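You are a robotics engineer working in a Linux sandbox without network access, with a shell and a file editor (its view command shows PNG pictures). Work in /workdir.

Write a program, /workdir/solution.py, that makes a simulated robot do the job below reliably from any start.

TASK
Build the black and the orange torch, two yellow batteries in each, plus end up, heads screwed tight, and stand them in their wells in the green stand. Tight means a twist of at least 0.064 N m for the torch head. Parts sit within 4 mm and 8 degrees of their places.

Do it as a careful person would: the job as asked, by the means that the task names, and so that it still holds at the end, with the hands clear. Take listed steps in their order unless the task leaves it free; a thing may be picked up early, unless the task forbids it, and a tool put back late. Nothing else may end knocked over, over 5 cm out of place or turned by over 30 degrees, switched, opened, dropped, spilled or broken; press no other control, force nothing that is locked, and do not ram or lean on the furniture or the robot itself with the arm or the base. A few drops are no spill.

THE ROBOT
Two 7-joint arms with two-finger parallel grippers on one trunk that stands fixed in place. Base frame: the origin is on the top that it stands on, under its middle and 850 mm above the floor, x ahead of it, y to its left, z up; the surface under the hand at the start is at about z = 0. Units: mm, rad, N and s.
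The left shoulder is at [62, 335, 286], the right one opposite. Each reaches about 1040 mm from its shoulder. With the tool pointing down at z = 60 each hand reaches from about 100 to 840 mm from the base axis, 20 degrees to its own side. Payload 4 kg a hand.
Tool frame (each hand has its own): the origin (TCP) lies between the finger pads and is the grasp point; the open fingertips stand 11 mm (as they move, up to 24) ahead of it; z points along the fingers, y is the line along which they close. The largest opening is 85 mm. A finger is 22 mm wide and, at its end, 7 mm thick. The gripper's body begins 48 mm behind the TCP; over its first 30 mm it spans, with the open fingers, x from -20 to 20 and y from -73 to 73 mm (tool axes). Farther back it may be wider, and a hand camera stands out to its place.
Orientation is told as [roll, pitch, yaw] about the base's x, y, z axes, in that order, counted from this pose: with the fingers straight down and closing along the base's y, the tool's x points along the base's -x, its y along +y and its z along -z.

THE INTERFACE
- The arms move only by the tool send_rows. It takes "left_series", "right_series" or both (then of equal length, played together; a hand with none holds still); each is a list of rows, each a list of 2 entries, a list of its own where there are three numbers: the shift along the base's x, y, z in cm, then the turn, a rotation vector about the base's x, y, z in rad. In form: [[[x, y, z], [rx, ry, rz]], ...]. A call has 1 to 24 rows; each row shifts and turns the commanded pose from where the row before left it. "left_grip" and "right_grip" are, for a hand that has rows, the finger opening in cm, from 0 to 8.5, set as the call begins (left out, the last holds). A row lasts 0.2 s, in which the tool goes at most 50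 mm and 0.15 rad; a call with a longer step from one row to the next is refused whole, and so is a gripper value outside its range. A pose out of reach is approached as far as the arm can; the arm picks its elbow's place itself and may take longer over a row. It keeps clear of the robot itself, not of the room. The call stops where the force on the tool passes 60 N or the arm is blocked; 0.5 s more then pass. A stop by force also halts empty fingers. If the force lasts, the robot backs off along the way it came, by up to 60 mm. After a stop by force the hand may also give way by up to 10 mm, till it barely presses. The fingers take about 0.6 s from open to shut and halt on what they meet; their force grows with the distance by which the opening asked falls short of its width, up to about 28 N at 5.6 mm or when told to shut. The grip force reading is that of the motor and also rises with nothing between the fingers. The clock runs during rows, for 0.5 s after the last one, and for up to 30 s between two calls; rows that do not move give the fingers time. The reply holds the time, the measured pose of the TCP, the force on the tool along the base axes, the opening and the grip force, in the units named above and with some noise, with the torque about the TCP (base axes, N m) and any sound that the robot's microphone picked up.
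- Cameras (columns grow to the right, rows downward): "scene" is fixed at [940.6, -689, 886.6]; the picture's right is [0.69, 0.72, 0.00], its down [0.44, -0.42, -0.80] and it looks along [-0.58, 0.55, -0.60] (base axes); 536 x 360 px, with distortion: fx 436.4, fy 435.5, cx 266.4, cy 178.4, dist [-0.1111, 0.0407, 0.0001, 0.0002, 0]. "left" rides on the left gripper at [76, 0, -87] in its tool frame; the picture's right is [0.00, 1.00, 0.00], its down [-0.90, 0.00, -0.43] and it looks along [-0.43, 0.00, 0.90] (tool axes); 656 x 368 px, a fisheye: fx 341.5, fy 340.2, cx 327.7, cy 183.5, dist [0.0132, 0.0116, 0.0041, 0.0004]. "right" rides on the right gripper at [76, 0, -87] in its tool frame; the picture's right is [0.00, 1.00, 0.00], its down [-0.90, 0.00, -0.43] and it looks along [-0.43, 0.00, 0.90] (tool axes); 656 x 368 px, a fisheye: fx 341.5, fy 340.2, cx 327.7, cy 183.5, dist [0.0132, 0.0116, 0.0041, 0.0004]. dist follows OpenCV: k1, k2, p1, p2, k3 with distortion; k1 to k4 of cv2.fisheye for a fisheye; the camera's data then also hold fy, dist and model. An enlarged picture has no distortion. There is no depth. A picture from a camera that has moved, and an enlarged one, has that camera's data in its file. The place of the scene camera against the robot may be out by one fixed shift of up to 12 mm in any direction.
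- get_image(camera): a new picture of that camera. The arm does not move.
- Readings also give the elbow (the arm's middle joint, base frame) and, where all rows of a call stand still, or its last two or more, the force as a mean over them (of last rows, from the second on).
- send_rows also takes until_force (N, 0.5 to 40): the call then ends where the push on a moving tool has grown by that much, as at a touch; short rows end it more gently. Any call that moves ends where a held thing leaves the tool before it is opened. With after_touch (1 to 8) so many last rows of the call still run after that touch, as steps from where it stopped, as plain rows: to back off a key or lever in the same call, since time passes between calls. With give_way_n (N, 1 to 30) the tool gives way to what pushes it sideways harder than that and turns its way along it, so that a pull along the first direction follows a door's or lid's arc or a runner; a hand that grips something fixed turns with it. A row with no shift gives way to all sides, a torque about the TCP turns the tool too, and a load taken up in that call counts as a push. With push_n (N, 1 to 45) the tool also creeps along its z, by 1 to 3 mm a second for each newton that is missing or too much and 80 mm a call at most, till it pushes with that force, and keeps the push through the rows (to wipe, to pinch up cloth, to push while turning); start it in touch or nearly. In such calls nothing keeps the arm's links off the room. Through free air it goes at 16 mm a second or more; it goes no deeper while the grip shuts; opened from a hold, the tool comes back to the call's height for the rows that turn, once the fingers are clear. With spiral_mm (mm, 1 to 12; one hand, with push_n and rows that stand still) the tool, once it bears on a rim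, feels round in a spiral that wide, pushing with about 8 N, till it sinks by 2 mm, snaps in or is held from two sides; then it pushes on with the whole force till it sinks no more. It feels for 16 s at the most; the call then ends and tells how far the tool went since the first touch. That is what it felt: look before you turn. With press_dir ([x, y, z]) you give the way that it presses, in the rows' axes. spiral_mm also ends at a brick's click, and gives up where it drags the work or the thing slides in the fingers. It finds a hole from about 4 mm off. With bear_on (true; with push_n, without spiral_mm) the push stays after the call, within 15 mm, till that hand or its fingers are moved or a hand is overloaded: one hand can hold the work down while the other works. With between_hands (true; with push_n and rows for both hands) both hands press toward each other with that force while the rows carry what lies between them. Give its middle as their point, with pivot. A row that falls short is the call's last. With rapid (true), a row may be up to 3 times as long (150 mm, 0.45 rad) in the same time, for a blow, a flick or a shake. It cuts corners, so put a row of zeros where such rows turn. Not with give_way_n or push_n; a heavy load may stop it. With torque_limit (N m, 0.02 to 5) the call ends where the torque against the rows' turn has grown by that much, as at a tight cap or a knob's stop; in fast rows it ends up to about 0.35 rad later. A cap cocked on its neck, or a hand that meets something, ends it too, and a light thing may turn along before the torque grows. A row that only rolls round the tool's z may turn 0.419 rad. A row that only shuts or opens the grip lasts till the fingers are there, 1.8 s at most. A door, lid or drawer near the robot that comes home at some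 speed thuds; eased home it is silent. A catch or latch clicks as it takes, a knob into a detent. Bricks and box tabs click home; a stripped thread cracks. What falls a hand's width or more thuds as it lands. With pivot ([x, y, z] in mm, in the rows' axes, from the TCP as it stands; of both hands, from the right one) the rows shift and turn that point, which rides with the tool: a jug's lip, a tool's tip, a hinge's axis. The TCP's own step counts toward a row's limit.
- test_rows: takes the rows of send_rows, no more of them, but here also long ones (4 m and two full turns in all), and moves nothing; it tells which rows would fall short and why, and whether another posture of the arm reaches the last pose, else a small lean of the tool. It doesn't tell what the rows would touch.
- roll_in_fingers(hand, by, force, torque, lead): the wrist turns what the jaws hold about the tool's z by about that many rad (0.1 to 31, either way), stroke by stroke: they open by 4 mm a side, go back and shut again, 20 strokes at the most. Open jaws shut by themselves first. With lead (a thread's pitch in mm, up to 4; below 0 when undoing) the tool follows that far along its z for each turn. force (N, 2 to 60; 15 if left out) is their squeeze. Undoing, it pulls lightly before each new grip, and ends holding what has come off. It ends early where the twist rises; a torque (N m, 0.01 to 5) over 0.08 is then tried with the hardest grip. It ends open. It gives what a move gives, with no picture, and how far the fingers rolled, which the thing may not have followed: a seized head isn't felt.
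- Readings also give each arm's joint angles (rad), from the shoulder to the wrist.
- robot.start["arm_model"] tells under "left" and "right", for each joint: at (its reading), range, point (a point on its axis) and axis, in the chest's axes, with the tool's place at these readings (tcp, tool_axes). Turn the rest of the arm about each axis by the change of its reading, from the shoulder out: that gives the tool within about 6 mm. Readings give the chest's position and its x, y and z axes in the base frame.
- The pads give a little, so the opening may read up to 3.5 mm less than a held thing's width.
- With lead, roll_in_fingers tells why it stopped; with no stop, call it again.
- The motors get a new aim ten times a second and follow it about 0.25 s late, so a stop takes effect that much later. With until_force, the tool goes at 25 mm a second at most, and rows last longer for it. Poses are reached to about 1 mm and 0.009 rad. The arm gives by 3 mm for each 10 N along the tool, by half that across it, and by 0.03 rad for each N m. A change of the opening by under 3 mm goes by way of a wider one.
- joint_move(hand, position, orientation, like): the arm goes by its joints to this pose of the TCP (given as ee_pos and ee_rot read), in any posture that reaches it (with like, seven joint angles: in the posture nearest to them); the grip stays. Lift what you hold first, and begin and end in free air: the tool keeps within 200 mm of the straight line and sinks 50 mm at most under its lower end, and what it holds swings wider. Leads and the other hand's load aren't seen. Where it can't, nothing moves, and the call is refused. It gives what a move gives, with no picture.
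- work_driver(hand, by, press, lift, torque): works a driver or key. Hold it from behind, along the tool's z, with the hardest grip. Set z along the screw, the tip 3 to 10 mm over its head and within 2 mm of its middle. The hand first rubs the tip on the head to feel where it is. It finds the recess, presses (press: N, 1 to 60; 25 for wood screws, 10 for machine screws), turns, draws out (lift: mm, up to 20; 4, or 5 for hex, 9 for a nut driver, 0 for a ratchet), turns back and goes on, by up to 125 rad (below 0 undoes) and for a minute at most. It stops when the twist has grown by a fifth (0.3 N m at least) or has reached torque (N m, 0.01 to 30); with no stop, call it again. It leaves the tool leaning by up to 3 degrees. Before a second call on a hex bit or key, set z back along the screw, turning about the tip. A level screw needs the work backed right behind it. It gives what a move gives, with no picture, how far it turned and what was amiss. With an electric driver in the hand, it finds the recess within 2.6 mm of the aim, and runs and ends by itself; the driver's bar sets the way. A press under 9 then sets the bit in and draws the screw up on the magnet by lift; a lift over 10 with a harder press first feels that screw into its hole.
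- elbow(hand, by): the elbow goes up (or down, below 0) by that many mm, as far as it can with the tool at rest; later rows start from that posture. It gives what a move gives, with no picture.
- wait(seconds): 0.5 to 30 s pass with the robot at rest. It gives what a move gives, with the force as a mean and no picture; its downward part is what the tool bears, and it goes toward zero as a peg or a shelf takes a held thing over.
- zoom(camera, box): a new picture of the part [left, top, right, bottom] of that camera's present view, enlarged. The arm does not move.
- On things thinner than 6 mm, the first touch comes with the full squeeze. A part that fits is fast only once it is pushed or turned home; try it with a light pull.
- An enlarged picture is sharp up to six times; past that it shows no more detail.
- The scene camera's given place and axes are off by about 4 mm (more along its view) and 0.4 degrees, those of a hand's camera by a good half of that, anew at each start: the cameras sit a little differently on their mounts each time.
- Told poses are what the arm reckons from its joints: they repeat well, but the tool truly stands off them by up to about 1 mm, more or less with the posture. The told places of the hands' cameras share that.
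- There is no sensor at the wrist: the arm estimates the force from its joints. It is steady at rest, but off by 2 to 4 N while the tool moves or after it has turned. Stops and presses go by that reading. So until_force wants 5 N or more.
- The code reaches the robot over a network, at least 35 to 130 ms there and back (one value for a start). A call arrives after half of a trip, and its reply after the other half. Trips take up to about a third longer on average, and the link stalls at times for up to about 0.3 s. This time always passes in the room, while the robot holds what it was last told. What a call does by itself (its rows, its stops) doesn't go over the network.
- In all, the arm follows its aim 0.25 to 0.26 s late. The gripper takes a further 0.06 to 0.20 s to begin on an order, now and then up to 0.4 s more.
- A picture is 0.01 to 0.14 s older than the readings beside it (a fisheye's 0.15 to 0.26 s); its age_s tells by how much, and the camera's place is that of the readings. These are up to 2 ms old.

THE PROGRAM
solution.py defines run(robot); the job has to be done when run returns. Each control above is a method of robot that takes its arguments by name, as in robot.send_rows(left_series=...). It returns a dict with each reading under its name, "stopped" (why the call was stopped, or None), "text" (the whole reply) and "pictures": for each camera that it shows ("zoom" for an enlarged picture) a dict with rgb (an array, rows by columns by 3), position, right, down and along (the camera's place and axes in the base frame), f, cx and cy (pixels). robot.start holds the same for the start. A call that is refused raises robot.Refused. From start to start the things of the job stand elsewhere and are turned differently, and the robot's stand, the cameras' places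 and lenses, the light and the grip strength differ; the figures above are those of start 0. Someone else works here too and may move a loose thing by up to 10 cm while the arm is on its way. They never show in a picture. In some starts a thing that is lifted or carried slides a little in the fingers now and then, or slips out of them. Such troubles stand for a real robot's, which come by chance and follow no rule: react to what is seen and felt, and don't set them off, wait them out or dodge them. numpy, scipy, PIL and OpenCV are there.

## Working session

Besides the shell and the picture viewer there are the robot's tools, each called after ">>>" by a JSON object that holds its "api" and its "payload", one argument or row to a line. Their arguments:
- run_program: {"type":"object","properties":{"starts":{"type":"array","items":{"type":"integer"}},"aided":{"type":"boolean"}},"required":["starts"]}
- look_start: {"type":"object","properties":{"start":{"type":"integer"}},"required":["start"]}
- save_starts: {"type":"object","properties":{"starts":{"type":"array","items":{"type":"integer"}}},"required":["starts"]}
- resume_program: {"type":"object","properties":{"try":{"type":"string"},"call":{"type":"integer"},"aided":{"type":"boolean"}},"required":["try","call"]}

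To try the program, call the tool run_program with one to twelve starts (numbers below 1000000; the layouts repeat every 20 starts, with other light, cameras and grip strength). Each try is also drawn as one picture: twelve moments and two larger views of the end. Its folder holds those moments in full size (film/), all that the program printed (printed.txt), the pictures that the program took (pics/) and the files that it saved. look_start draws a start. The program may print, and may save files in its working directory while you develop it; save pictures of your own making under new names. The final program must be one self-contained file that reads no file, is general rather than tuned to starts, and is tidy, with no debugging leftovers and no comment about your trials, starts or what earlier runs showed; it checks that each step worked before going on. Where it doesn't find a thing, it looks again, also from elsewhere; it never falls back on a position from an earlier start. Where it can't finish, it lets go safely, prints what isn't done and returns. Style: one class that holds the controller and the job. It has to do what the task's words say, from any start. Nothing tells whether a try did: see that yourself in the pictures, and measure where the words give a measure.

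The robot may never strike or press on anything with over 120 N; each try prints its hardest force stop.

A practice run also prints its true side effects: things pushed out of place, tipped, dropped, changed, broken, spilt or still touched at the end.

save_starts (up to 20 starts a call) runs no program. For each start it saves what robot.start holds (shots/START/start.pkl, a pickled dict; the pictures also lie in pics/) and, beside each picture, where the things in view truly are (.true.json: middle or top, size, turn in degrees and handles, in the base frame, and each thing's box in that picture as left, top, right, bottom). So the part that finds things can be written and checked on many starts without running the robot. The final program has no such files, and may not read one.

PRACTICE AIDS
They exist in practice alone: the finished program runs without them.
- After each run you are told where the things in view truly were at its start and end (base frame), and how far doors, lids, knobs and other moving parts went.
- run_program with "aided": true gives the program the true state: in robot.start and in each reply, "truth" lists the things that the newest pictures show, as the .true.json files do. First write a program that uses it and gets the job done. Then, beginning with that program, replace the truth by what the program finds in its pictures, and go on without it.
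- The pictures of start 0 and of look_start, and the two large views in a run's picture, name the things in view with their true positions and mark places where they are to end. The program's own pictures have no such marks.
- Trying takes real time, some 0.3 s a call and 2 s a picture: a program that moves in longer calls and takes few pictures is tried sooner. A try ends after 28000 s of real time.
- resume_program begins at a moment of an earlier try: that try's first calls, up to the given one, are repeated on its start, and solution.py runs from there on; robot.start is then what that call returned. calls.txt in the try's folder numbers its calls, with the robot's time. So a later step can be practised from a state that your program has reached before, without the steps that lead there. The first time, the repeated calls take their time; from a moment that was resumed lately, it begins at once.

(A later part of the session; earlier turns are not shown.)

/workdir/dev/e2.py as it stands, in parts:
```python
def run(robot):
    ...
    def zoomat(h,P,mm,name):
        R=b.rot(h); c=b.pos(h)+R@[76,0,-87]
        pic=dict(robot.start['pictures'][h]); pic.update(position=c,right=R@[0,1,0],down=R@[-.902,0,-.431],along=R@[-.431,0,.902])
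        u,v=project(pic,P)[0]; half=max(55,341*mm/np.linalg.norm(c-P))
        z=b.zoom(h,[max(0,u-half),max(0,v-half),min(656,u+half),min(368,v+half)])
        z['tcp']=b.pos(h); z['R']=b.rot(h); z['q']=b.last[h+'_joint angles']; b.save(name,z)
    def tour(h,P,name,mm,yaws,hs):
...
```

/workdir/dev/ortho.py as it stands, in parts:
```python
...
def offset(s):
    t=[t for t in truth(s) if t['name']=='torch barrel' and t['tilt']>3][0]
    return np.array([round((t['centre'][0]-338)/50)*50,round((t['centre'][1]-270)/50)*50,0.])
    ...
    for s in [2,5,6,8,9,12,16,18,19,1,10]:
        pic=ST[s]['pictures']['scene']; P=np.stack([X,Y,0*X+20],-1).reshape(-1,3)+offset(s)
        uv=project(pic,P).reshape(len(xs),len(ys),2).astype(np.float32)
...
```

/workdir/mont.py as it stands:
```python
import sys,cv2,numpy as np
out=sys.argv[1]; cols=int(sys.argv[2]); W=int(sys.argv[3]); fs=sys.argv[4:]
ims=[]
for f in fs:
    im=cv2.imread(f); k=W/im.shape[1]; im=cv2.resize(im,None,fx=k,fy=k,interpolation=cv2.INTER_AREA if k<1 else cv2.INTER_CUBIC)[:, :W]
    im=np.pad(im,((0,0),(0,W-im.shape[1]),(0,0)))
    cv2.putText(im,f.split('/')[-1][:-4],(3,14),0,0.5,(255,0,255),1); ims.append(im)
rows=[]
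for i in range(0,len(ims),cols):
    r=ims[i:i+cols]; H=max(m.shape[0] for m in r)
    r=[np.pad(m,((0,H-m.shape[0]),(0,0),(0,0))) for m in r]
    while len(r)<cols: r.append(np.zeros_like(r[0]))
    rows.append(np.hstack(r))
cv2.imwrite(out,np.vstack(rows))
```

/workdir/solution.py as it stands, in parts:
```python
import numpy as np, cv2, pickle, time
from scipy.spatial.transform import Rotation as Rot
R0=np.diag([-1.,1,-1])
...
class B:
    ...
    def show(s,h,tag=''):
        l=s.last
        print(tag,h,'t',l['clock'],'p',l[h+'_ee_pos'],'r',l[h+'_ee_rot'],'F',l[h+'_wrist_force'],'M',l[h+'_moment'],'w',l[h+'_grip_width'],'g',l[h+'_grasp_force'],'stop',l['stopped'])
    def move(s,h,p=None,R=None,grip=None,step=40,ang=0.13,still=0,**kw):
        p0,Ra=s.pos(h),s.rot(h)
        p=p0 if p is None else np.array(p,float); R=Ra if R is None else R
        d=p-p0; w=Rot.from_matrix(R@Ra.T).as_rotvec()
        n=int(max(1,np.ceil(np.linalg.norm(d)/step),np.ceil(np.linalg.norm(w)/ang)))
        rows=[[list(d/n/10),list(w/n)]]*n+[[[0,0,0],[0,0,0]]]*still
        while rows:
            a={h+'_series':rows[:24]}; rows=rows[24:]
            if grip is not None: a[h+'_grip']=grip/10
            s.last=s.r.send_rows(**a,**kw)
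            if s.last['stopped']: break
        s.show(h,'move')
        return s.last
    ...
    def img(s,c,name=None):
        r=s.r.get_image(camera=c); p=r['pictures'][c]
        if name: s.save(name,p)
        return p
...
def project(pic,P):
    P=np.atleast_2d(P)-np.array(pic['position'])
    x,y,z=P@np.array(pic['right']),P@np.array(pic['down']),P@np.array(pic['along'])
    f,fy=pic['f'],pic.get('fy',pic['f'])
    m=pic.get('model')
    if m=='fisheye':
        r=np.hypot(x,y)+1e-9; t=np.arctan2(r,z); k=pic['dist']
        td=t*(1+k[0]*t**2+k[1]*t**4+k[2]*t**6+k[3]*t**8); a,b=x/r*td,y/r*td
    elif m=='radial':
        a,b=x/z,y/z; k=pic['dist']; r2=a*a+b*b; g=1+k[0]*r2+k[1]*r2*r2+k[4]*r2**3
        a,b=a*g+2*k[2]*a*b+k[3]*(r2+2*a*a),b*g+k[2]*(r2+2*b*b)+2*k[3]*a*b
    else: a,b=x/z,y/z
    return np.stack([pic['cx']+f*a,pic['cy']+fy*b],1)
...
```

View /workdir/v/a.png

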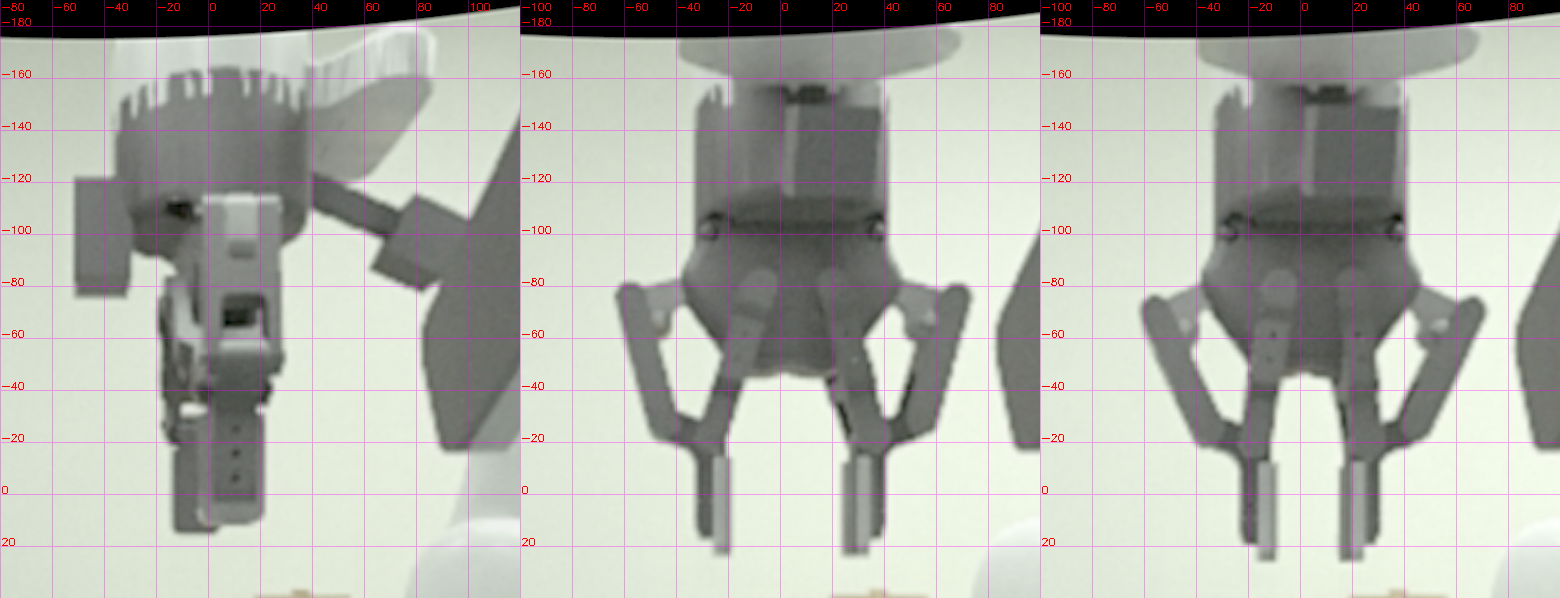

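View /workdir/v/b.png

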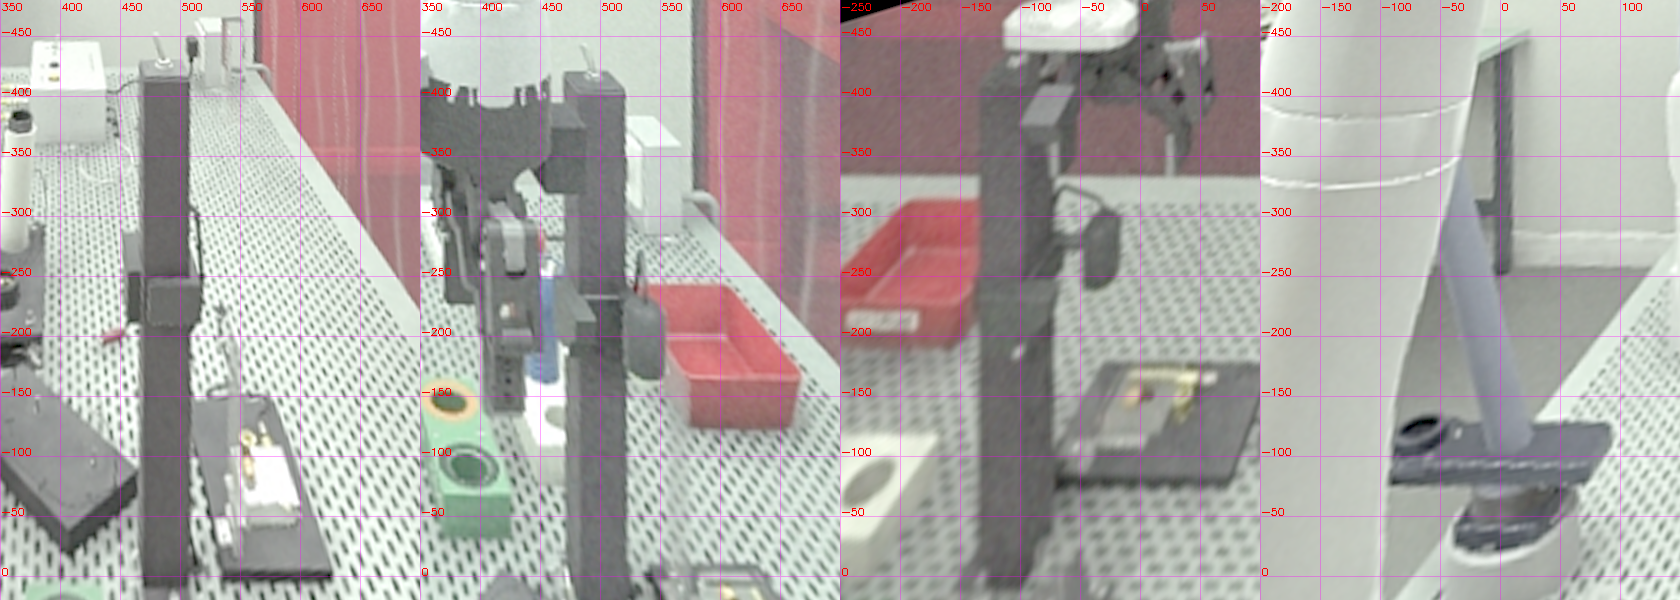

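```bash
cd /workdir
cat > core.py <<'E'
"""Builds the black and the orange torch and stands them in their wells."""
from dataclasses import dataclass, field

import cv2
import numpy as np
from scipy.optimize import least_squares
from scipy.spatial.transform import Rotation

UP = np.array([0.0, 0.0, 1.0])
TOOL_DOWN = np.diag([-1.0, 1.0, -1.0])
HANDS = ('left', 'right')
OTHER = {'left': 'right', 'right': 'left'}
SIDE = {'left': 1.0, 'right': -1.0}
STILL = [[0.0, 0.0, 0.0], [0.0, 0.0, 0.0]]

# Colour planes in which edges are sought.
LIGHT, YELLOW, ORANGE, GREEN = range(4)

# Outlines of the round parts, in mm from the middle of the top face. A row is
# (kind, radius, level, plane, sign): 'ring' is a whole circle, 'near' and 'far' are its halves
# toward and away from the camera, 'side' is the pair of flanks between two levels. The sign tells
# whether the plane rises or falls outward across the edge; 0 is either.
OUTLINES = {
    'battery': [('side', 13.0, (-46.0, -9.0), YELLOW, -1), ('near', 13.0, -7.5, YELLOW, 1),
                ('near', 13.0, -49.5, YELLOW, -1)],
    'black rim': [('ring', 14.05, 0.0, LIGHT, 1), ('far', 15.8, 0.0, LIGHT, 0)],
    'orange rim': [('ring', 14.05, 0.0, LIGHT, 1), ('far', 15.8, 0.0, ORANGE, -1)],
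    'orange head': [('near', 19.0, 0.0, ORANGE, 1), ('far', 21.2, 0.0, ORANGE, -1)],
    'black head': [('near', 19.0, 0.0, LIGHT, -1), ('far', 21.2, 0.0, LIGHT, 0)],
    'black socket': [('ring', 16.8, 0.0, LIGHT, 0)],
    'black well': [('ring', 19.7, 0.0, GREEN, -1), ('ring', 27.4, 0.0, GREEN, 1)],
    'orange well': [('ring', 19.7, 0.0, ORANGE, 1), ('ring', 27.4, 0.0, ORANGE, -1)],
}

# The bench's fixed furniture, only used to keep clear of it: boxes (x, y, half x, half y, turn, top)
# from the middle of the green stand, with y from the orange well to the black one.
FURNITURE = np.array([
    (0, 0, 33, 84, 0, 40),            # green stand
    (-72, 451, 56, 111, 0, 43),       # fixture plate
    (-115, 471, 16, 38, 0.75, 75),    # its sensor
    (-64, 508, 32, 34, 0, 150),       # tube, with its leads
    (-56, 494, 22, 24, 0, 208),
    (-17, 226, 50, 82, -0.73, 36),    # second fixture
    (-88, 251, 15, 24, 0.75, 58),
    (-40, 268, 14, 14, 0, 80),
    (44, 178, 14, 14, 0, 80),
    (168, 221, 50, 76, 0, 55),        # bulb fixture
    (87, 128, 23, 23, 0, 452),        # lamp post
    (87, 128, 31, 30, 0, 250),
    (135, 175, 26, 32, 0, 310),
    (108, -114, 38, 135, 0, 42),      # rack and its torches
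    (105, -147, 23, 88, 0, 151),
    (-150, -44, 85, 62, 0, 15),       # tray and its batteries
    (-150, -47, 67, 44, 0, 55),
    (-35, -194, 22, 86, 0, 40),       # spare bulbs
    (-180, -194, 52, 66, 0, 55),      # battery tester
    (-150, -440, 65, 55, 0, 70),      # meters and supply
    (110, -380, 75, 80, 0, 80),
    (20, 1010, 100, 120, 0, 150),
], float)

# The robot's own mast and arm mounts, as such boxes in the base frame.
MOUNTS = np.array([
    (0, 0, 42, 42, 0, 85), (0, 0, 88, 24, 0, 115), (-5, 0, 25, 20, 0, 250), (-45, 0, 30, 20, 0, 480),
    (-95, 0, 40, 20, 0, 900), (60, 330, 48, 48, 0, 330), (60, -330, 48, 48, 0, 330)], float)


def unit(v):
    v = np.asarray(v, float)
    return v / (np.linalg.norm(v, axis=-1, keepdims=True) + 1e-12)


def dot(a, b):
    return np.sum(a * b, axis=-1)


def across(v, axis):
    """The unit vector along the part of v that is square to axis."""
    return unit(v - axis * dot(v, axis)[..., None])


def turn(vector):
    return Rotation.from_rotvec(vector).as_matrix()


def frame(z, x):
    """The axes (as columns) with this z, and x as near to the given one as may be."""
    z = unit(z)
    x = across(np.asarray(x, float), z)
    return np.stack([x, np.cross(z, x), z], axis=-1)


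def square_to(axis):
    """Two unit vectors that are square to axis and to each other."""
    return frame(axis, np.eye(3)[np.argmin(np.abs(axis))]).T[:2]


def angle(a, b):
    return np.arccos(np.clip(dot(unit(a), unit(b)), -1, 1))


def swing(a, b):
    """The least rotation that takes direction a to direction b."""
    return turn(unit(np.cross(a, b)) * angle(a, b))


def fingertip(opening):
    """How far ahead of the TCP the fingertips stand at this opening."""
    return np.interp(opening, [0, 26, 45, 65, 85], [24.5, 24.0, 22.0, 18.0, 11.0])


def hand_spheres(opening):
    """Spheres (x, y, z, radius), in the tool frame, that cover the hand."""
    half, tip = opening / 2, fingertip(opening)
    finger = [(x, half + 4, tip - 4, 4.5) for x in (-7, 7)]
    finger += [(x, half + 6.5, tip - z, 7) for x in (-5, 5) for z in (13, 24, 35)]
    finger += [(x, half + 17, tip - 52, 12) for x in (-6, 6)]
    finger += [(0, half / 2 + 33, -52, 18), (0, half / 5 + 47, -72, 18), (0, 18, -75, 27)]
    body = [(0, 0, -112, 40), (-38, 0, -90, 21), (-38, 0, -112, 21), (81, 0, -96, 24), (55, 0, -112, 16),
            (60, 24, -155, 30), (60, -24, -155, 30)] + [(0, 0, z, 46) for z in (-155, -195, -235, -275)]
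    return np.array(finger + [(x, -y, z, r) for x, y, z, r in finger] + body + [(0, 0, -310, 58)], float)


def box_gaps(spheres, boxes):
    """For each set of spheres (..., n, 4) the least gap to boxes that stand on the bench."""
    dx, dy = spheres[..., 0, None] - boxes[:, 0], spheres[..., 1, None] - boxes[:, 1]
    cos, sin = np.cos(boxes[:, 4]), np.sin(boxes[:, 4])
    out = np.stack([np.abs(cos * dx + sin * dy) - boxes[:, 2], np.abs(cos * dy - sin * dx) - boxes[:, 3],
                    spheres[..., 2, None] - boxes[:, 5]])
    gaps = np.linalg.norm(np.maximum(out, 0), axis=0) + np.minimum(out.max(axis=0), 0)
    return (gaps.min(axis=-1) - spheres[..., 3]).min(axis=-1)


def sphere_gaps(spheres, others):
    """For each set of spheres (..., n, 4) the least gap to the other spheres (m, 4)."""
    a, b = spheres[..., :3], others[:, :3]
    gaps = np.sqrt(np.maximum(dot(a, a)[..., None] - 2 * a @ b.T + dot(b, b), 0)) - others[:, 3]
    return (gaps.min(axis=-1) - spheres[..., 3]).min(axis=-1)


def project(view, points):
    """The pixels (..., 2) at which a view shows points of the base frame."""
    x, y, z = np.moveaxis((points - view['eye']) @ view['axes'], -1, 0)
    k = view.get('dist')
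    if view.get('model') == 'fisheye':
        r = np.hypot(x, y) + 1e-9
        t = np.arctan2(r, z)
        scale = t * (1 + k[0] * t ** 2 + k[1] * t ** 4 + k[2] * t ** 6 + k[3] * t ** 8) / r
    else:
        scale = 1 / np.maximum(z, 1.0)
        if k is not None:
            r2 = np.minimum((x * x + y * y) * scale ** 2, 2.0)
            scale = scale * (1 + k[0] * r2 + k[1] * r2 ** 2)
    return np.stack([view['cx'] + view['f'] * x * scale, view['cy'] + view.get('fy', view['f']) * y * scale], -1)


def sample(image, pixels):
    """The image's values at pixels (n, m, 2)."""
    pixels = pixels.astype(np.float32)
    return cv2.remap(image, pixels[..., 0], pixels[..., 1], cv2.INTER_LINEAR, borderMode=cv2.BORDER_REPLICATE)


def inside(view, pixels, margin=2):
    rows, columns = view['rgb'].shape[:2]
    return np.all((pixels >= margin) & (pixels <= np.array([columns, rows]) - 1 - margin), axis=-1)


def colour_planes(rgb):
    """Brightness, yellowness, orangeness and greenness of a picture."""
    red, green, blue = np.moveaxis(cv2.GaussianBlur(rgb.astype(np.float32), (0, 0), 1.0), -1, 0)
    return np.dstack([0.5 * np.log((red + green + blue) / 3 + 12),
                      (np.minimum(red, green) - blue) / (np.minimum(red, green) + blue + 30),
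                      (red - green) / (red + green + 30),
                      2 * (green - np.maximum(red, blue)) / (red + green + 30)])


def contour(outline, top, axis, eye):
    """Points of an outline as seen from eye: places, tangents, outward directions, planes and signs."""
    toward = across(eye - top, axis)
    sideways = np.cross(axis, toward)
    limit = max(dot(eye - top, toward), 1e-6)
    pieces = []
    for kind, radius, level, plane, sign in outline:
        flank = np.arccos(min(radius / limit, 0.9))
        if kind == 'side':
            levels = np.tile(np.linspace(*level, 24), 2)
            angles = np.repeat([-flank, flank], 24)
        else:
            span = {'ring': (0, 2 * np.pi * 71 / 72, 72), 'near': (0.15 - flank, flank - 0.15, 36),
                    'far': (flank + 0.2, 2 * np.pi - flank - 0.2, 36)}[kind]
            angles = np.linspace(*span)
            levels = np.full(len(angles), level)
        out = np.outer(np.cos(angles), toward) + np.outer(np.sin(angles), sideways)
        tangent = np.tile(axis, (len(out), 1)) if kind == 'side' else np.cross(axis, out)
        pieces.append((top + np.outer(levels, axis) + radius * out, tangent, out,
                       np.full(len(out), plane), np.full(len(out), sign)))
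    return [np.concatenate(column) for column in zip(*pieces)]


def contour_in(view, outline, top, axis):
    """The contour's points that a view shows, with their pixels, pixel normals, planes and signs."""
    points, tangent, out, plane, sign = contour(outline, top, axis, view['eye'])
    pixels = project(view, points)
    normal = unit(project(view, points + 0.1 * tangent) - pixels)[:, ::-1] * [1, -1]
    normal *= np.sign(dot(normal, project(view, points + 0.1 * out) - pixels))[:, None]
    shown = inside(view, pixels) & ~behind_fingers(view, points)
    return points[shown], pixels[shown], normal[shown], plane[shown], sign[shown]


def behind_fingers(view, points):
    """Which points the fingers of the camera's own hand hide."""
    if 'tcp' not in view:
        return np.zeros(points.shape[:-1], bool)
    half, tip = view['opening'] / 2, fingertip(view['opening'])
    eye, ends = (view['eye'] - view['tcp']) @ view['tool'], (points - view['tcp']) @ view['tool']
    x, y, z = np.moveaxis(eye + (ends - eye) * np.linspace(0.3, 1, 40).reshape((-1,) + (1,) * points.ndim), -1, 0)
    pad = (np.abs(x) < 12.5) & (np.abs(y) > half - 0.7) & (np.abs(y) < half + 15) & (z < tip + 1.5)
    link = (np.abs(x) < 21) & (np.abs(y) > half - 8) & (np.abs(y) < 75) & (z < tip - 38)
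    return np.any(pad | link, axis=0)


def pixels_per_mm(view, point):
    return view['f'] / np.linalg.norm(point - view['eye'])


def edge_points(view, outline, top, axis, reach):
    """The strongest edge within reach (mm) of each contour point: points, normals, edge pixels, strengths."""
    points, pixels, normal, plane, sign = contour_in(view, outline, top, axis)
    if not len(points):
        return points, normal, pixels, np.zeros(0)
    width = max(3.0, reach * pixels_per_mm(view, top))
    steps = np.arange(-width - 1.5, width + 1.51, 0.5)
    values = sample(view['planes'], pixels[:, None] + steps[None, :, None] * normal[:, None])
    values = values[np.arange(len(points)), :, plane]
    slope = values[:, 6:] - values[:, :-6]
    slope = np.where(sign[:, None] == 0, np.abs(slope), slope * sign[:, None])
    best = np.argmax(slope * (1 - 0.4 * (steps[3:-3] / width) ** 2), axis=1)
    return points, normal, pixels + steps[3:-3][best][:, None] * normal, slope[np.arange(len(points)), best]


def best_shift(views, outline, top, axis, shifts):
    """Of the shifts (n, 3), the one that lays the outline on the most edges, and the share that it covers."""
    total = np.zeros(len(shifts))
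    for view in views:
        points, _, normal, plane, sign = contour_in(view, outline, top, axis)
        if not len(points):
            continue
        blur = max(1.0, 0.4 * pixels_per_mm(view, top))
        smooth = cv2.GaussianBlur(view['planes'], (0, 0), blur)
        pixels = project(view, points[:, None] + shifts)
        pick = np.arange(len(points)), slice(None), plane
        slope = (sample(smooth, pixels + blur * normal[:, None]) - sample(smooth, pixels - blur * normal[:, None]))[pick]
        slope = np.where(sign[:, None] == 0, np.abs(slope), slope * sign[:, None])
        total += np.tanh(slope / 0.08).mean(axis=0)
    return shifts[np.argmax(total)], total.max() / len(views)


def grid(*spans, step=0.7):
    """All shifts on a grid that reaches as far as each of these vectors, both ways."""
    shifts = np.zeros((1, 3))
    for span in spans:
        count = int(np.linalg.norm(span) / step)
        shifts = (shifts[:, None] + np.outer(np.arange(-count, count + 1) * step, unit(span))).reshape(-1, 3)
    return shifts


def remounted(view, error):
    """The view with its camera shifted (mm) and turned (rad) in the tool frame."""
    tool = view['tool']
    return dict(view, eye=view['eye'] + tool @ error[:3], axes=turn(tool @ error[3:]) @ view['axes'])


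def fit(views, outline, top, axis, height=50.0, lean=0.2, mount=False, reaches=(1.5, 0.8, 0.5)):
    """Fits an outline to the edges in views, starting from top and axis.

    height (mm) and lean (rad) tell how far top's level and the axis may differ from those given. With mount,
    the camera's error of mounting is fitted too. Returns top, axis, the share of the outline that lies on
    an edge, and that error.
    """
    u, v = square_to(axis)
    spread = np.array([50.0, 50.0, height, lean, lean] + [2.5, 2.5, 2.5, 0.004, 0.004, 0.004] * mount)

    def unpack(x):
        x = x * spread
        seen = [remounted(view, x[5:]) for view in views] if mount else views
        return top + x[0] * u + x[1] * v + x[2] * axis, turn(x[3] * u + x[4] * v), seen

    def misses(x, matches):
        centre, rotation, seen = unpack(x)
        return np.concatenate([dot(project(view, centre + local @ rotation.T) - found, normal) / scale
                               for view, (local, normal, found, scale) in zip(seen, matches)])

    def cost(x, matches):
        miss = misses(x, matches) / 0.15
        return np.concatenate([0.3 * np.sign(miss) * np.sqrt(np.log1p(miss ** 2)), x])

    x = np.zeros(len(spread))
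    for reach in reaches:
        centre, rotation, seen = unpack(x)
        matches, count = [], 0
        for view in seen:
            points, normal, found, strength = edge_points(view, outline, centre, rotation @ axis, reach)
            good = strength > 0.025
            count += len(points)
            matches.append(((points[good] - centre) @ rotation, normal[good], found[good], pixels_per_mm(view, centre)))
        x = least_squares(cost, x, args=(matches,), x_scale=np.where(spread > 1, 1, 0.02) / spread, max_nfev=25).x
    centre, rotation, seen = unpack(x)
    tolerance = max(0.3, 1.0 / pixels_per_mm(views[0], centre))
    share = np.sum(np.abs(misses(x, matches)) < tolerance) / max(count, 30)
    return centre, rotation @ axis, share, (x * spread)[5:]


@dataclass(eq=False)
class Part:
    """A round part, told by the middle of its top face and the direction from its foot to its top."""
    kind: str
    colour: str
    radius: float
    length: float
    top: np.ndarray = None
    axis: np.ndarray = field(default_factory=UP.copy)

    def spheres(self):
        first, last = self.radius * 0.7, self.length - self.radius * 0.7
        levels = np.linspace(first, max(first, last), int(self.length / self.radius) + 1)
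        return np.column_stack([self.top - np.outer(levels, self.axis), np.full(len(levels), self.radius * 1.08)])


class Trouble(Exception):
    """A step did not work."""


class TorchBuilder:
    """The controller of both arms, and the job."""

    def __init__(self, robot):
        self.robot = robot
        self.state = robot.start
        self.mount_error = {hand: np.zeros(6) for hand in HANDS}
        self.held = {hand: None for hand in HANDS}
        self.parts = []
        self.boxes = MOUNTS
        self.shoulder, self.roll_sign, self.camera = {}, {}, {}
        for hand in HANDS:
            model = robot.start['arm_model'][hand]
            joints, tcp = np.array(model['point']), np.array(model['tcp'])
            self.shoulder[hand] = joints[0] * [1, 1, 0] + robot.start['chest position']
            self.links = np.linalg.norm([joints[3] - joints[1], joints[5] - joints[3], tcp - joints[5]], axis=1)
            self.roll_sign[hand] = np.sign(np.dot(model['axis'][6], tcp - joints[5]))
            view = self.make_view(hand, robot.start['pictures'][hand])
            self.camera[hand] = dict(view, eye=(view['eye'] - view['tcp']) @ view['tool'],
                                     axes=view['tool'].T @ view['axes'])

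    # Readings

    def call(self, control, **arguments):
        reply = getattr(self.robot, control)(**arguments)
        self.state = {**self.state, **reply}
        return reply

    def position(self, hand):
        return np.array(self.state[hand + '_ee_pos'], float)

    def axes(self, hand):
        return Rotation.from_euler('xyz', self.state[hand + '_ee_rot']).as_matrix() @ TOOL_DOWN

    def opening(self, hand):
        return self.state[hand + '_grip_width']

    def force(self, hand):
        return np.array(self.state[hand + '_wrist_force'], float)

    # Pictures

    def make_view(self, camera, picture):
        axes = Rotation.from_matrix(np.column_stack([picture[k] for k in ('right', 'down', 'along')])).as_matrix()
        view = dict(picture, eye=np.array(picture['position'], float), axes=axes, planes=colour_planes(picture['rgb']))
        if camera not in HANDS:
            return view
        view.update(tcp=self.position(camera), tool=self.axes(camera), opening=self.opening(camera))
        return remounted(view, self.mount_error[camera])

    def picture(self, camera):
        return self.make_view(camera, self.call('get_image', camera=camera)['pictures'][camera])

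    def close_up(self, hand, point, radius):
        """An enlarged picture of what lies within radius of a point."""
        lens = self.camera[hand]
        local = (point - self.position(hand)) @ self.axes(hand)
        size = np.array(lens['rgb'].shape[1::-1])
        half = np.clip(radius * pixels_per_mm(lens, local), 55, size[1] / 2 - 1)
        middle = np.clip(project(lens, local), half, size - half - 1)
        box = [int(v) for v in (*(middle - half), *(middle + half))]
        return self.make_view(hand, self.call('zoom', camera=hand, box=box)['pictures']['zoom'])

    # Reach and clearance

    def posture(self, hand, position, along):
        """Elbow, wrist and forearm direction, elbow up, for TCP positions and tool directions."""
        upper, fore, tool = self.links
        wrist = position - tool * along
        span = wrist - self.shoulder[hand]
        length = np.linalg.norm(span, axis=-1, keepdims=True)
        ahead = (upper ** 2 - fore ** 2 + length ** 2) / (2 * length)
        rise = np.sqrt(np.maximum(upper ** 2 - ahead ** 2, 0))
        elbow = self.shoulder[hand] + ahead * unit(span) + rise * across(UP, unit(span))
        return elbow, wrist, unit(wrist - elbow)

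    def roll(self, hand, position, axes):
        """The angle of the last joint at this pose; it is zero where the camera faces away from the arm."""
        along = axes[..., 2]
        zero = across(self.posture(hand, position, along)[2], along)
        return np.arctan2(dot(np.cross(zero, axes[..., 0]), along), dot(zero, axes[..., 0]))

    def present_roll(self, hand):
        roll = self.roll(hand, self.position(hand), self.axes(hand))
        joint = self.roll_sign[hand] * self.state[hand + '_joint angles'][6]
        return roll + 2 * np.pi * np.round((joint - roll) / (2 * np.pi))

    def rolled(self, hand, position, along, roll):
        """The tool's axes for a direction and an angle of the last joint."""
        zero = across(self.posture(hand, position, along)[2], along)
        roll = np.asarray(roll)[..., None]
        return frame(along, np.cos(roll) * zero + np.sin(roll) * np.cross(along, zero))

    def reach_margin(self, hand, position, axes):
        """How far (roughly in mm) the poses are from the limits of the shoulder, the elbow and the wrist."""
        along = axes[..., 2]
        elbow, wrist, fore = self.posture(hand, position, along)
        span = wrist - self.shoulder[hand]
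        length, bend = np.linalg.norm(span, axis=-1), angle(fore, along)
        twist = angle(np.cross(elbow - self.shoulder[hand], fore), np.cross(fore, along))
        return np.min([length - 252, self.links[0] + self.links[1] - 18 - length, 200 * (1.98 - bend),
                       200 * (bend - 0.3), 200 * (1.9 - twist), np.linalg.norm(span[..., :2], axis=-1) - 110,
                       200 * (2.4 - np.abs(np.arctan2(span[..., 1], span[..., 0])))], axis=0)

    def arm_spheres(self, hand, position, axes, opening, elbow=None):
        """Spheres (..., n, 4) that cover the hand and the forearm at these poses."""
        local = hand_spheres(opening)
        planned, wrist, _ = self.posture(hand, position, axes[..., 2])
        elbow = planned if elbow is None else elbow
        shares = np.linspace(0.15, 1, 6)[:, None]
        centres = np.concatenate([position[..., None, :] + local[:, :3] @ np.swapaxes(axes, -1, -2),
                                  wrist[..., None, :] + shares * (elbow - wrist)[..., None, :]], axis=-2)
        radii = np.broadcast_to(np.append(local[:, 3], np.full(6, 58.0)), centres.shape[:-1])
        return np.concatenate([centres, radii[..., None]], axis=-1)

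    def clearance(self, hand, position, axes, opening, ignore=(), load=None, other_arm=True):
        """The least gap from the arm, and from a load (spheres in the tool frame), to all else."""
        spheres = self.arm_spheres(hand, position, axes, opening)
        gap = np.minimum(box_gaps(spheres[..., :-6, :], self.boxes), (spheres[..., 2] - spheres[..., 3]).min(axis=-1))
        gap = np.minimum(gap, box_gaps(spheres[..., -6:, :], self.boxes[len(MOUNTS) - 3:][[0] + list(range(3, len(self.boxes) - len(MOUNTS) + 3))]))
        if load is not None:
            centres = position[..., None, :] + load[:, :3] @ np.swapaxes(axes, -1, -2)
            carried = np.concatenate([centres, np.broadcast_to(load[:, 3:], centres.shape[:-1] + (1,))], axis=-1)
            gap = np.minimum(gap, box_gaps(carried, self.boxes))
            spheres = np.concatenate([spheres, carried], axis=-2)
        carried = [hold.part for hold in self.held.values() if hold]
        things = [part.spheres() for part in self.parts
                  if part.top is not None and part not in ignore and part not in carried]
        if other_arm:
            other = OTHER[hand]
            arm = self.arm_spheres(other, self.position(other), self.axes(other), self.opening(other),
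                                   np.array(self.state[other + '_elbow']))
            things.append(arm + [0, 0, 0, 20])
        return np.minimum(gap, sphere_gaps(spheres, np.concatenate(things))) if things else gap

    # Moves

    def play(self, hand, positions, axes, **options):
        """Sends the rows that lead through these poses. Returns why the robot stopped, or None."""
        positions = np.vstack([self.position(hand), positions])
        axes = np.concatenate([self.axes(hand)[None], axes])
        turns = Rotation.from_matrix(axes[1:] @ np.swapaxes(axes[:-1], 1, 2)).as_rotvec()
        rows = [[list(shift / 10), list(rotation)] for shift, rotation in zip(np.diff(positions, axis=0), turns)]
        for first in range(0, len(rows), 24):
            stopped = self.call('send_rows', **{hand + '_series': rows[first:first + 24]}, **options)['stopped']
            if stopped:
                return stopped
        return None

    def line(self, hand, position, axes=None, step=30.0, **options):
        """Moves straight to a pose. Returns why the robot stopped, or None."""
        start, begin = self.position(hand), self.axes(hand)
        rotation = np.zeros(3) if axes is None else Rotation.from_matrix(axes @ begin.T).as_rotvec()
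        count = int(max(np.linalg.norm(position - start) / step, np.linalg.norm(rotation) / 0.12)) + 1
        shares = np.arange(1, count + 1)[:, None] / count
        return self.play(hand, start + shares * (position - start), turn(shares * rotation) @ begin, **options)

    def settle(self, hand, position, axes):
        """Moves straight to a pose and works off what is left of the arm's lag."""
        for _ in range(4):
            lean = angle(self.axes(hand)[:, 2], axes[:, 2])
            if np.linalg.norm(position - self.position(hand)) < 0.3 and lean < 0.005:
                break
            if self.line(hand, position, axes):
                raise Trouble(f'the {hand} arm was stopped: {self.state["stopped"]}')

    def grip(self, hand, opening):
        self.call('send_rows', **{hand + '_series': [STILL], hand + '_grip': opening / 10})

    def course(self, hand, corners, along, roll):
        """Poses close together along the corners; the tool turns on the way between the second and the last but one."""
        begin, first = self.axes(hand), self.present_roll(hand)
        legs = np.linalg.norm(np.diff(corners, axis=0), axis=1)
        tilt = unit(np.cross(begin[:, 2], along)) * angle(begin[:, 2], along)
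        turning = abs(roll - first) + np.linalg.norm(tilt)
        middle = legs[1:-1] + 1e-6
        costs = np.concatenate([legs[:1], middle * max(1, 300 * turning / middle.sum()), legs[-1:]]) + 1e-6
        marks = np.concatenate([[0], np.cumsum(costs)])
        at = np.concatenate([np.linspace(a, b, int((b - a) / 15) + 2)[1:] for a, b in zip(marks, marks[1:])])
        positions = np.column_stack([np.interp(at, marks, corners[:, k]) for k in range(3)])
        shares = np.interp(at, marks[[1, -2]], [0, 1])
        return positions, self.rolled(hand, positions, turn(np.outer(shares, tilt)) @ begin[:, 2],
                                      first + shares * (roll - first))

    def route(self, hand, position, axes, ignore=()):
        """The shortest of some ways to a pose that is in reach and clear all along, or None."""
        start, hold = self.position(hand), self.held[hand]
        load = hold.spheres() if hold else None
        roll = self.roll(hand, position, axes)
        ways = []
        for lift in (0, 35, 70, 110, 160, 220, 290, 370):
            level = min(start[2], position[2]) + lift
            ends = [np.append(p[:2], max(p[2], level)) for p in (start, position)]
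            height = max(ends[0][2], ends[1][2])
            detours = [[]] + [[[x, y, height]] for x in (180, 270, 360)
                              for y in (start[1], position[1], (start[1] + position[1]) / 2, 0.0)]
            detours += [[[x, start[1], height], [x, position[1], height]] for x in (200, 290)]
            ways += [np.array([start, ends[0], *detour, ends[1], position]) for detour in detours]
        ways.sort(key=lambda way: np.linalg.norm(np.diff(way, axis=0), axis=1).sum() + 40 * len(way))
        poses = np.array([start, position]), np.array([self.axes(hand), axes])
        end_gaps = self.clearance(hand, *poses, self.opening(hand), ignore, load)
        end_margins = self.reach_margin(hand, *poses)
        for wanted in (25, 12):
            for way in ways:
                positions, turned = self.course(hand, way, axes[:, 2], roll)
                away = np.linalg.norm(positions[:, None] - poses[0], axis=-1)
                if np.any(self.reach_margin(hand, positions, turned) < np.minimum(0, (end_margins - 5 + 0.1 * away).min(axis=1))):
                    continue
                needed = np.minimum(wanted, (end_gaps - 1.5 + 0.12 * np.maximum(away - 60, 0)).min(axis=1))
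                if np.all(self.clearance(hand, positions, turned, self.opening(hand), ignore, load) >= needed):
                    return positions, turned
        return None

    def follow(self, hand, positions, axes):
        """Plays a course of close poses in rows of a safe length. Returns why the robot stopped, or None."""
        positions = np.vstack([self.position(hand), positions])
        turns = Rotation.from_matrix(np.concatenate([self.axes(hand)[None], axes]))
        steps = np.maximum(np.linalg.norm(np.diff(positions, axis=0), axis=1) / (32 if self.held[hand] else 44),
                           (turns[1:] * turns[:-1].inv()).magnitude() / 0.135) + 1e-6
        marks = np.concatenate([[0], np.cumsum(steps)])
        count = int(marks[-1] + 1) + 1
        weights = np.minimum(1, (np.minimum(np.arange(count), np.arange(count)[::-1]) + 1) / 2)
        at = np.minimum(np.cumsum(weights) / weights.sum(), 1) * marks[-1]
        return self.play(hand, np.column_stack([np.interp(at, marks, positions[:, k]) for k in range(3)]),
                         Slerp(marks, turns)(at).as_matrix())

    def go(self, hand, position, axes, ignore=()):
        """Takes the hand to a pose by a clear way."""
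        for _ in range(3):
            way = self.route(hand, position, axes, ignore)
            if way is None:
                raise Trouble(f'no clear way for the {hand} arm')
            stopped = self.follow(hand, *way)
            turned = Rotation.from_matrix(axes @ self.axes(hand).T).magnitude()
            if stopped:
                raise Trouble(f'the {hand} arm was stopped: {stopped}')
            if np.linalg.norm(position - self.position(hand)) < 4 and turned < 0.03:
                return
        raise Trouble(f'the {hand} arm falls short')
E
sed -i 's/^from scipy.spatial.transform import Rotation$/from scipy.spatial.transform import Rotation, Slerp/' core.py
cat > dev/dbg.py <<'E'


# ---- development only ----
import pickle
class Dev(TorchBuilder):
    n=0; tag=''; verbose=True
    def call(self, control, **a):
        r=super().call(control,**a); self.n+=1
        if self.verbose and control not in ('zoom','get_image','test_rows'):
            hs=[h for h in HANDS if h+'_series' in a or a.get('hand')==h] or HANDS
            for h in hs:
                l=self.state
                print(f"#{self.n} {control[:4]} {h[0]} t{l['clock']} n{len(a.get(h+'_series',[]))} p{l[h+'_ee_pos']} F{l[h+'_wrist_force']} M{l[h+'_moment']} w{l[h+'_grip_width']} g{l[h+'_grasp_force']}",{k:v for k,v in a.items() if 'series' not in k and k!='hand'} or '', l['stopped'] or '')
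            ex=[x for x in r['text'].split('\n') if not x.startswith(('clock','left_','right_','chest','left joints allow','right joints allow'))]
            if ex: print('    >>',ex)
        return r
    def keep(self,name,view):
        pickle.dump({k:v for k,v in view.items() if k!='planes'},open(name+'.pkl','wb')); cv2.imwrite(name+'.png',view['rgb'][...,::-1]); return view
    def bench0(self,off=(0,0)):
        self.boxes=np.vstack([MOUNTS,FURNITURE+[395.5+off[0],-226+off[1],0,0,0,0]])
    def pose(self,h,p,along=(0,0,-1),roll=0.):
        p=np.array(p,float); return p,self.rolled(h,p,unit(along),roll)
E
cat > mk2.sh <<'E'
cat core.py dev/dbg.py dev/$1.py > solution.py
E
cat > dev/e4.py <<'E'
def calib(b,h,name,top,axis,rolls):
    views=[]
    for i,(r,d) in enumerate(rolls):
        b.go(h,*b.pose(h,top+axis*d,-axis,r)); views.append(b.keep(f'cal_{h}_{i}',b.close_up(h,top,27)))
    tops=[top+best_shift([v],OUTLINES[name],top,axis,grid(*(8*square_to(axis))))[0] for v in views]
    print(np.round(tops,1))
    def res(x):
        o=[]
        for v,t in zip(views,tops):
            o+=list((project(remounted(v,x[3:]),x[:3])-project(v,t))/pixels_per_mm(v,t)/.15)
        return o+list(x[3:]/[2.5,2.5,2.5,.004,.004,.004])+[(x[2]-top[2])/1]
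    x=least_squares(res,np.r_[top,np.zeros(6)]).x
    views=[remounted(v,x[3:]) for v in views]
    t,a,s,e=fit(views,OUTLINES[name],x[:3],axis,height=1,mount=True)
    b.mount_error[h]=x[3:]+e; print('cal',h,t.round(2),a.round(4),s,b.mount_error[h].round(4)); return t,a
def look(b,h,name,top,axis,tag,rad=30,**kw):
    v=b.keep(tag,b.close_up(h,top-axis*kw.pop('dz',0),rad)); sh,sc=best_shift([v],OUTLINES[name],top,axis,grid(*(8*square_to(axis))))
    t,a,s,_=fit([v],OUTLINES[name],top+sh,axis,**kw); print('look',tag,t.round(2),a.round(4),round(sc,2),round(s,2)); return t,a
def battery(b,h,xy,rim,ax,tag,roll):
    top=np.array([*xy,50.]); b.grip(h,50)
    b.go(h,*b.pose(h,top+[0,0,70],roll=roll))
    top,_=look(b,h,'battery',top,UP,tag+'_a',36,dz=20,height=.3,lean=.001)
    p,R=b.pose(h,top+[0,0,4],roll=roll); b.settle(h,p+[0,0,35],R); b.settle(h,p,R); b.grip(h,0); b.line(h,p+[0,0,80])
    t,a=look(b,h,'battery',top+[0,0,80],UP,tag+'_b',36,dz=20)
    b.go(h,*b.pose(h,rim+ax*100,-ax,-2.0))
    R=b.axes(h); t,a=look(b,h,'battery',b.position(h)+R[:,2]*4,-R[:,2],tag+'_c',36,dz=20)
    lt,la=(t-b.position(h))@R,a@R; print('in hand',lt.round(2),la.round(3))
    R=swing(a,ax)@R; at=lambda d: rim+ax*d-R@lt
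    b.settle(h,at(56),R); b.keep(tag+'_d',b.close_up(h,rim+ax*10,36))
    print(b.line(h,at(22),R,step=5,until_force=6)); b.keep(tag+'_e',b.close_up(h,rim,36))
    b.grip(h,40); b.call('wait',seconds=1); b.line(h,at(110)); b.keep(tag+'_f',b.close_up(h,rim,30))
def run(robot):
    b=Dev(robot); b.bench0()
    for h in HANDS: b.line(h,b.position(h)*[0,1,1]+[290,0,0])
    b.go('right',*b.pose('right',[300,-430,300],roll=2.0))
    rim,ax=calib(b,'left','black rim',np.array([342.3,262.5,222.4]),unit([.07,-.12,.99]),[(-2.4,120),(-2.4,45),(-0.8,45),(0.8,45),(0.8,120)])
    battery(b,'left',[493,229],rim,ax,'b1',-2.0)
    battery(b,'left',[71,-133],rim,ax,'b2',-1.0)
E
sh mk2.sh e4; python3 - <<'E'
import pickle,numpy as np
exec(open('/workdir/solution.py').read())
class R: start=pickle.load(open('/workdir/shots/0/start.pkl','rb'))
b=Dev(R); b.bench0(); print(b.links,b.roll_sign,b.shoulder)
for h in HANDS: print(b.present_roll(h),R.start[h+'_joint angles'],b.clearance(h,b.position(h),b.axes(h),85),b.reach_margin(h,b.position(h),b.axes(h)))
import time;t=time.time();w=b.route('left',*b.pose('left',[493,229,100],roll=-2));print(w[0].round()[::4],time.time()-t)
E
```

```text
[420.82710226 314.48170058 309.5001454 ] {'left': np.float64(1.0), 'right': np.float64(-1.0)} {'left': array([ 59.9, 329.9, 286.1]), 'right': array([  59.9, -330.1,  286.1])}
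2.476672362282089 [0.422, 0.199, -0.302, 1.513, 0.061, 1.438, 2.416] 111.52013648637882 109.07047460236842
-2.7449882462190054 [-0.279, 0.312, -0.935, 1.438, 0.25, 1.517, 2.494] 17.69999999999999 98.98160975071706
[[366.  90. 348.]
 [371.  96. 337.]
 [377. 102. 326.]
 [382. 108. 315.]
 [388. 114. 304.]
 [394. 121. 293.]
 [400. 127. 282.]
 [405. 133. 271.]
 [411. 139. 260.]
 [416. 145. 249.]
 [422. 152. 238.]
 [428. 158. 227.]
 [434. 164. 216.]
 [439. 170. 205.]
 [445. 176. 194.]
 [450. 183. 183.]
 [456. 189. 172.]
 [462. 195. 161.]
 [468. 201. 150.]
 [473. 207. 139.]
 [479. 214. 128.]
 [484. 220. 117.]
 [490. 226. 106.]] 0.010233640670776367
```

```bash
cd /workdir; tail -8 solution.py
```

```text
    b.grip(h,40); b.call('wait',seconds=1); b.line(h,at(110)); b.keep(tag+'_f',b.close_up(h,rim,30))
def run(robot):
    b=Dev(robot); b.bench0()
    for h in HANDS: b.line(h,b.position(h)*[0,1,1]+[290,0,0])
    b.go('right',*b.pose('right',[300,-430,300],roll=2.0))
    rim,ax=calib(b,'left','black rim',np.array([342.3,262.5,222.4]),unit([.07,-.12,.99]),[(-2.4,120),(-2.4,45),(-0.8,45),(0.8,45),(0.8,120)])
    battery(b,'left',[493,229],rim,ax,'b1',-2.0)
    battery(b,'left',[71,-133],rim,ax,'b2',-1.0)
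```

>>> {"api": "run_program", "payload": {
  "starts": [0],
  "aided": true
}}

```text
start 0: the program crashed; ended at 77 s after 56 calls; force stops 0; side effects: none; picture: runs/006_start0/film.png
truly, at the start (base frame, mm): torch barrel middle [338.0, 270.0, 162.0], turned -81.0 degrees; long life battery middle [493.0, 229.0, 25.0], turned -31.0 degrees; long life battery middle [284.0, -174.0, 25.0], turned -2.0 degrees; torch barrel middle [287.0, -124.0, 61.0], turned -67.0 degrees; long life battery middle [71.0, -133.0, 25.0], turned 52.0 degrees; long life battery middle [157.0, 161.0, 25.0], turned 106.0 degrees; torch head middle [323.0, 177.0, 51.0], turned -90.0 degrees; torch head middle [207.0, -97.0, 15.0], turned -87.0 degrees; inspection lamp switch middle [475.0, -98.0, 441.0], turned to -18.0 degrees (shut -18.0, open 18.0); black torch switch middle [320.0, 265.0, 181.0], slid to -0.0 (shut 0.0, open 7.0); torch head middle [500.0, -308.0, 135.0], turned -82.0 degrees; optical fibre middle [350.0, 48.0, 60.0]; torch head middle [500.0, -373.0, 135.0], turned -102.0 degrees; blue torch switch middle [481.0, -310.0, 87.0], slid to 0.0 (shut 0.0, open 7.0); optical fibre middle [372.0, 274.0, 97.0]; limit switch roller lever middle [293.0, 115.0, 26.0], turned to -0.0 degrees (shut 0.0, open 9.0)
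truly, at the end (base frame, mm): torch barrel middle [338.0, 270.0, 162.0], turned -82.0 degrees; long life battery middle [338.0, 271.0, 145.0], turned -41.0 degrees; long life battery middle [284.0, -174.0, 25.0], turned -2.0 degrees; torch barrel middle [287.0, -124.0, 61.0], turned -67.0 degrees; long life battery middle [182.0, 132.0, 13.0], turned -140.0 degrees; long life battery middle [154.0, 166.0, 25.0], turned 108.0 degrees; torch head middle [323.0, 177.0, 51.0], turned -90.0 degrees; torch head middle [207.0, -97.0, 15.0], turned -87.0 degrees; black torch switch middle [321.0, 265.0, 181.0], slid to 0.0 (shut 0.0, open 7.0); optical fibre middle [309.0, 309.0, 106.0]; optical fibre middle [372.0, 274.0, 97.0]; sprung fixture plate middle [324.0, 245.0, 57.0], slid to -0.0 (shut 0.0, open 4.0); limit switch roller lever middle [293.0, 115.0, 26.0], turned to -0.0 degrees (shut 0.0, open 9.0); torch head middle [500.0, -438.0, 135.0], turned -87.0 degrees; torch head middle [500.0, -373.0, 135.0], turned -102.0 degrees; tester contact slider middle [230.0, -477.0, 40.0], slid to 30.0 (shut 0.0, open 30.0)
truly, parts that move: inspection lamp switch turns from -18 (shut) to 18 (open) degrees: -18 at the start, -18 to -18 on the way, -18 at the end; black torch switch slides from 0 (shut) to 7 (open) mm: -0 at the start, -0 to -0 on the way, 0 at the end; blue torch switch slides from 0 (shut) to 7 (open) mm: 0 at the start, 0 to 0 on the way, 0 at the end; limit switch roller lever turns from 0 (shut) to 9 (open) degrees: -0 at the start, -0 to -0 on the way, -0 at the end; sprung fixture plate slides from 0 (shut) to 4 (open) mm: -0 at the start, -0 to -0 on the way, -0 at the end; tester contact slider slides from 0 (shut) to 30 (open) mm: 30 at the start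, 30 to 30 on the way, 30 at the end; green torch switch slides from 0 (shut) to 7 (open) mm: 0 at the start, 0 to 0 on the way, 0 at the end; red torch switch slides from 0 (shut) to 7 (open) mm: 0 at the start, 0 to 0 on the way, 0 at the end
 1} 
#40 send l t57.3 n3 p[350.3, 248.1, 333.3] F[-0.8, -0.6, -2.0] M[0.14, -0.02, -0.13] w39.6 g0.1  
#42 send l t58.4 n1 p[350.4, 248.3, 333.1] F[-0.9, -0.6, -1.7] M[0.09, -0.05, -0.1] w49.5 g0.2 {'left_grip': 5.0} 
#43 send l t63.3 n18 p[71.6, -133.0, 121.1] F[0.6, -0.9, -0.9] M[0.27, 0.13, -0.04] w49.5 g0.1  
look b2_a [  73.62 -133.37   49.94] [ 2.e-04 -1.e-04  1.e+00] 0.73 0.88
#45 send l t64.3 n2 p[73.7, -133.6, 87.7] F[-0.2, -0.6, 0.8] M[0.08, -0.08, 0.03] w49.5 g0.1  
#46 send l t65.9 n1 p[73.5, -133.1, 89.6] F[-0.4, -0.8, 0.5] M[0.03, -0.06, 0.03] w49.5 g0.1  
#47 send l t66.7 n1 p[73.4, -133.4, 88.2] F[-0.5, -0.2, 1.2] M[-0.11, -0.06, 0.04] w49.5 g0.0  
#48 send l t67.4 n1 p[73.4, -133.4, 89.5] F[-1.0, -0.3, 0.6] M[-0.06, -0.14, 0.04] w49.5 g0.0  
#49 send l t68.4 n2 p[73.7, -133.9, 53.4] F[-0.1, 0.1, 3.0] M[0.0, 0.04, 0.13] w49.5 g0.0  
#50 send l t69.1 n1 p[73.8, -133.4, 54.4] F[0.2, -0.5, 2.3] M[0.06, 0.0, 0.06] w49.5 g0.0  
#51 send l t69.9 n1 p[73.6, -133.4, 52.9] F[0.5, -0.3, 2.5] M[0.03, -0.03, 0.05] w49.5 g0.1  
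#52 send l t70.6 n1 p[73.5, -133.2, 54.5] F[0.6, -0.5, 1.2] M[0.13, -0.01, 0.04] w49.5 g0.0  
#53 send l t72.3 n1 p[73.4, -133.5, 54.8] F[0.4, -0.4, 1.6] M[0.1, -0.01, 0.03] w25.7 g27.1 {'left_grip': 0.0} 
#54 send l t73.4 n3 p[74.1, -133.0, 134.3] F[1.0, -0.5, -0.3] M[0.05, 0.15, 0.08] w25.7 g27.6  
look b2_b [  74.72 -132.26  128.76] [ 0.0235 -0.0109  0.9997] 0.73 0.91
#56 send l t76.9 n18 p[274.0, 146.6, 269.7] F[0.5, 0.4, -0.4] M[0.19, 0.04, 0.12] w0.0 g20.5  stopped in row 14 (left hand): the held thing left the tool; the commanded pose is now the measured one
    >> ['stopped in row 14 (left hand): the held thing left the tool; the commanded pose is now the measured one']
Traceback (most recent call last):
  File "solution.py", line 631, in run
    battery(b,'left',[71,-133],rim,ax,'b2',-1.0)
    ~~~~~~~^^^^^^^^^^^^^^^^^^^^^^^^^^^^^^^^^^^^^
  File "solution.py", line 618, in battery
    b.go(h,*b.pose(h,rim+ax*100,-ax,-2.0))
    ~~~~^^^^^^^^^^^^^^^^^^^^^^^^^^^^^^^^^^
  File "solution.py", line 568, in go
    raise Trouble(f'the {hand} arm was stopped: {stopped}')
<run_path>.Trouble: the left arm was stopped: stopped in row 14 (left hand): the held thing left the tool; the commanded pose is now the measured one
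```

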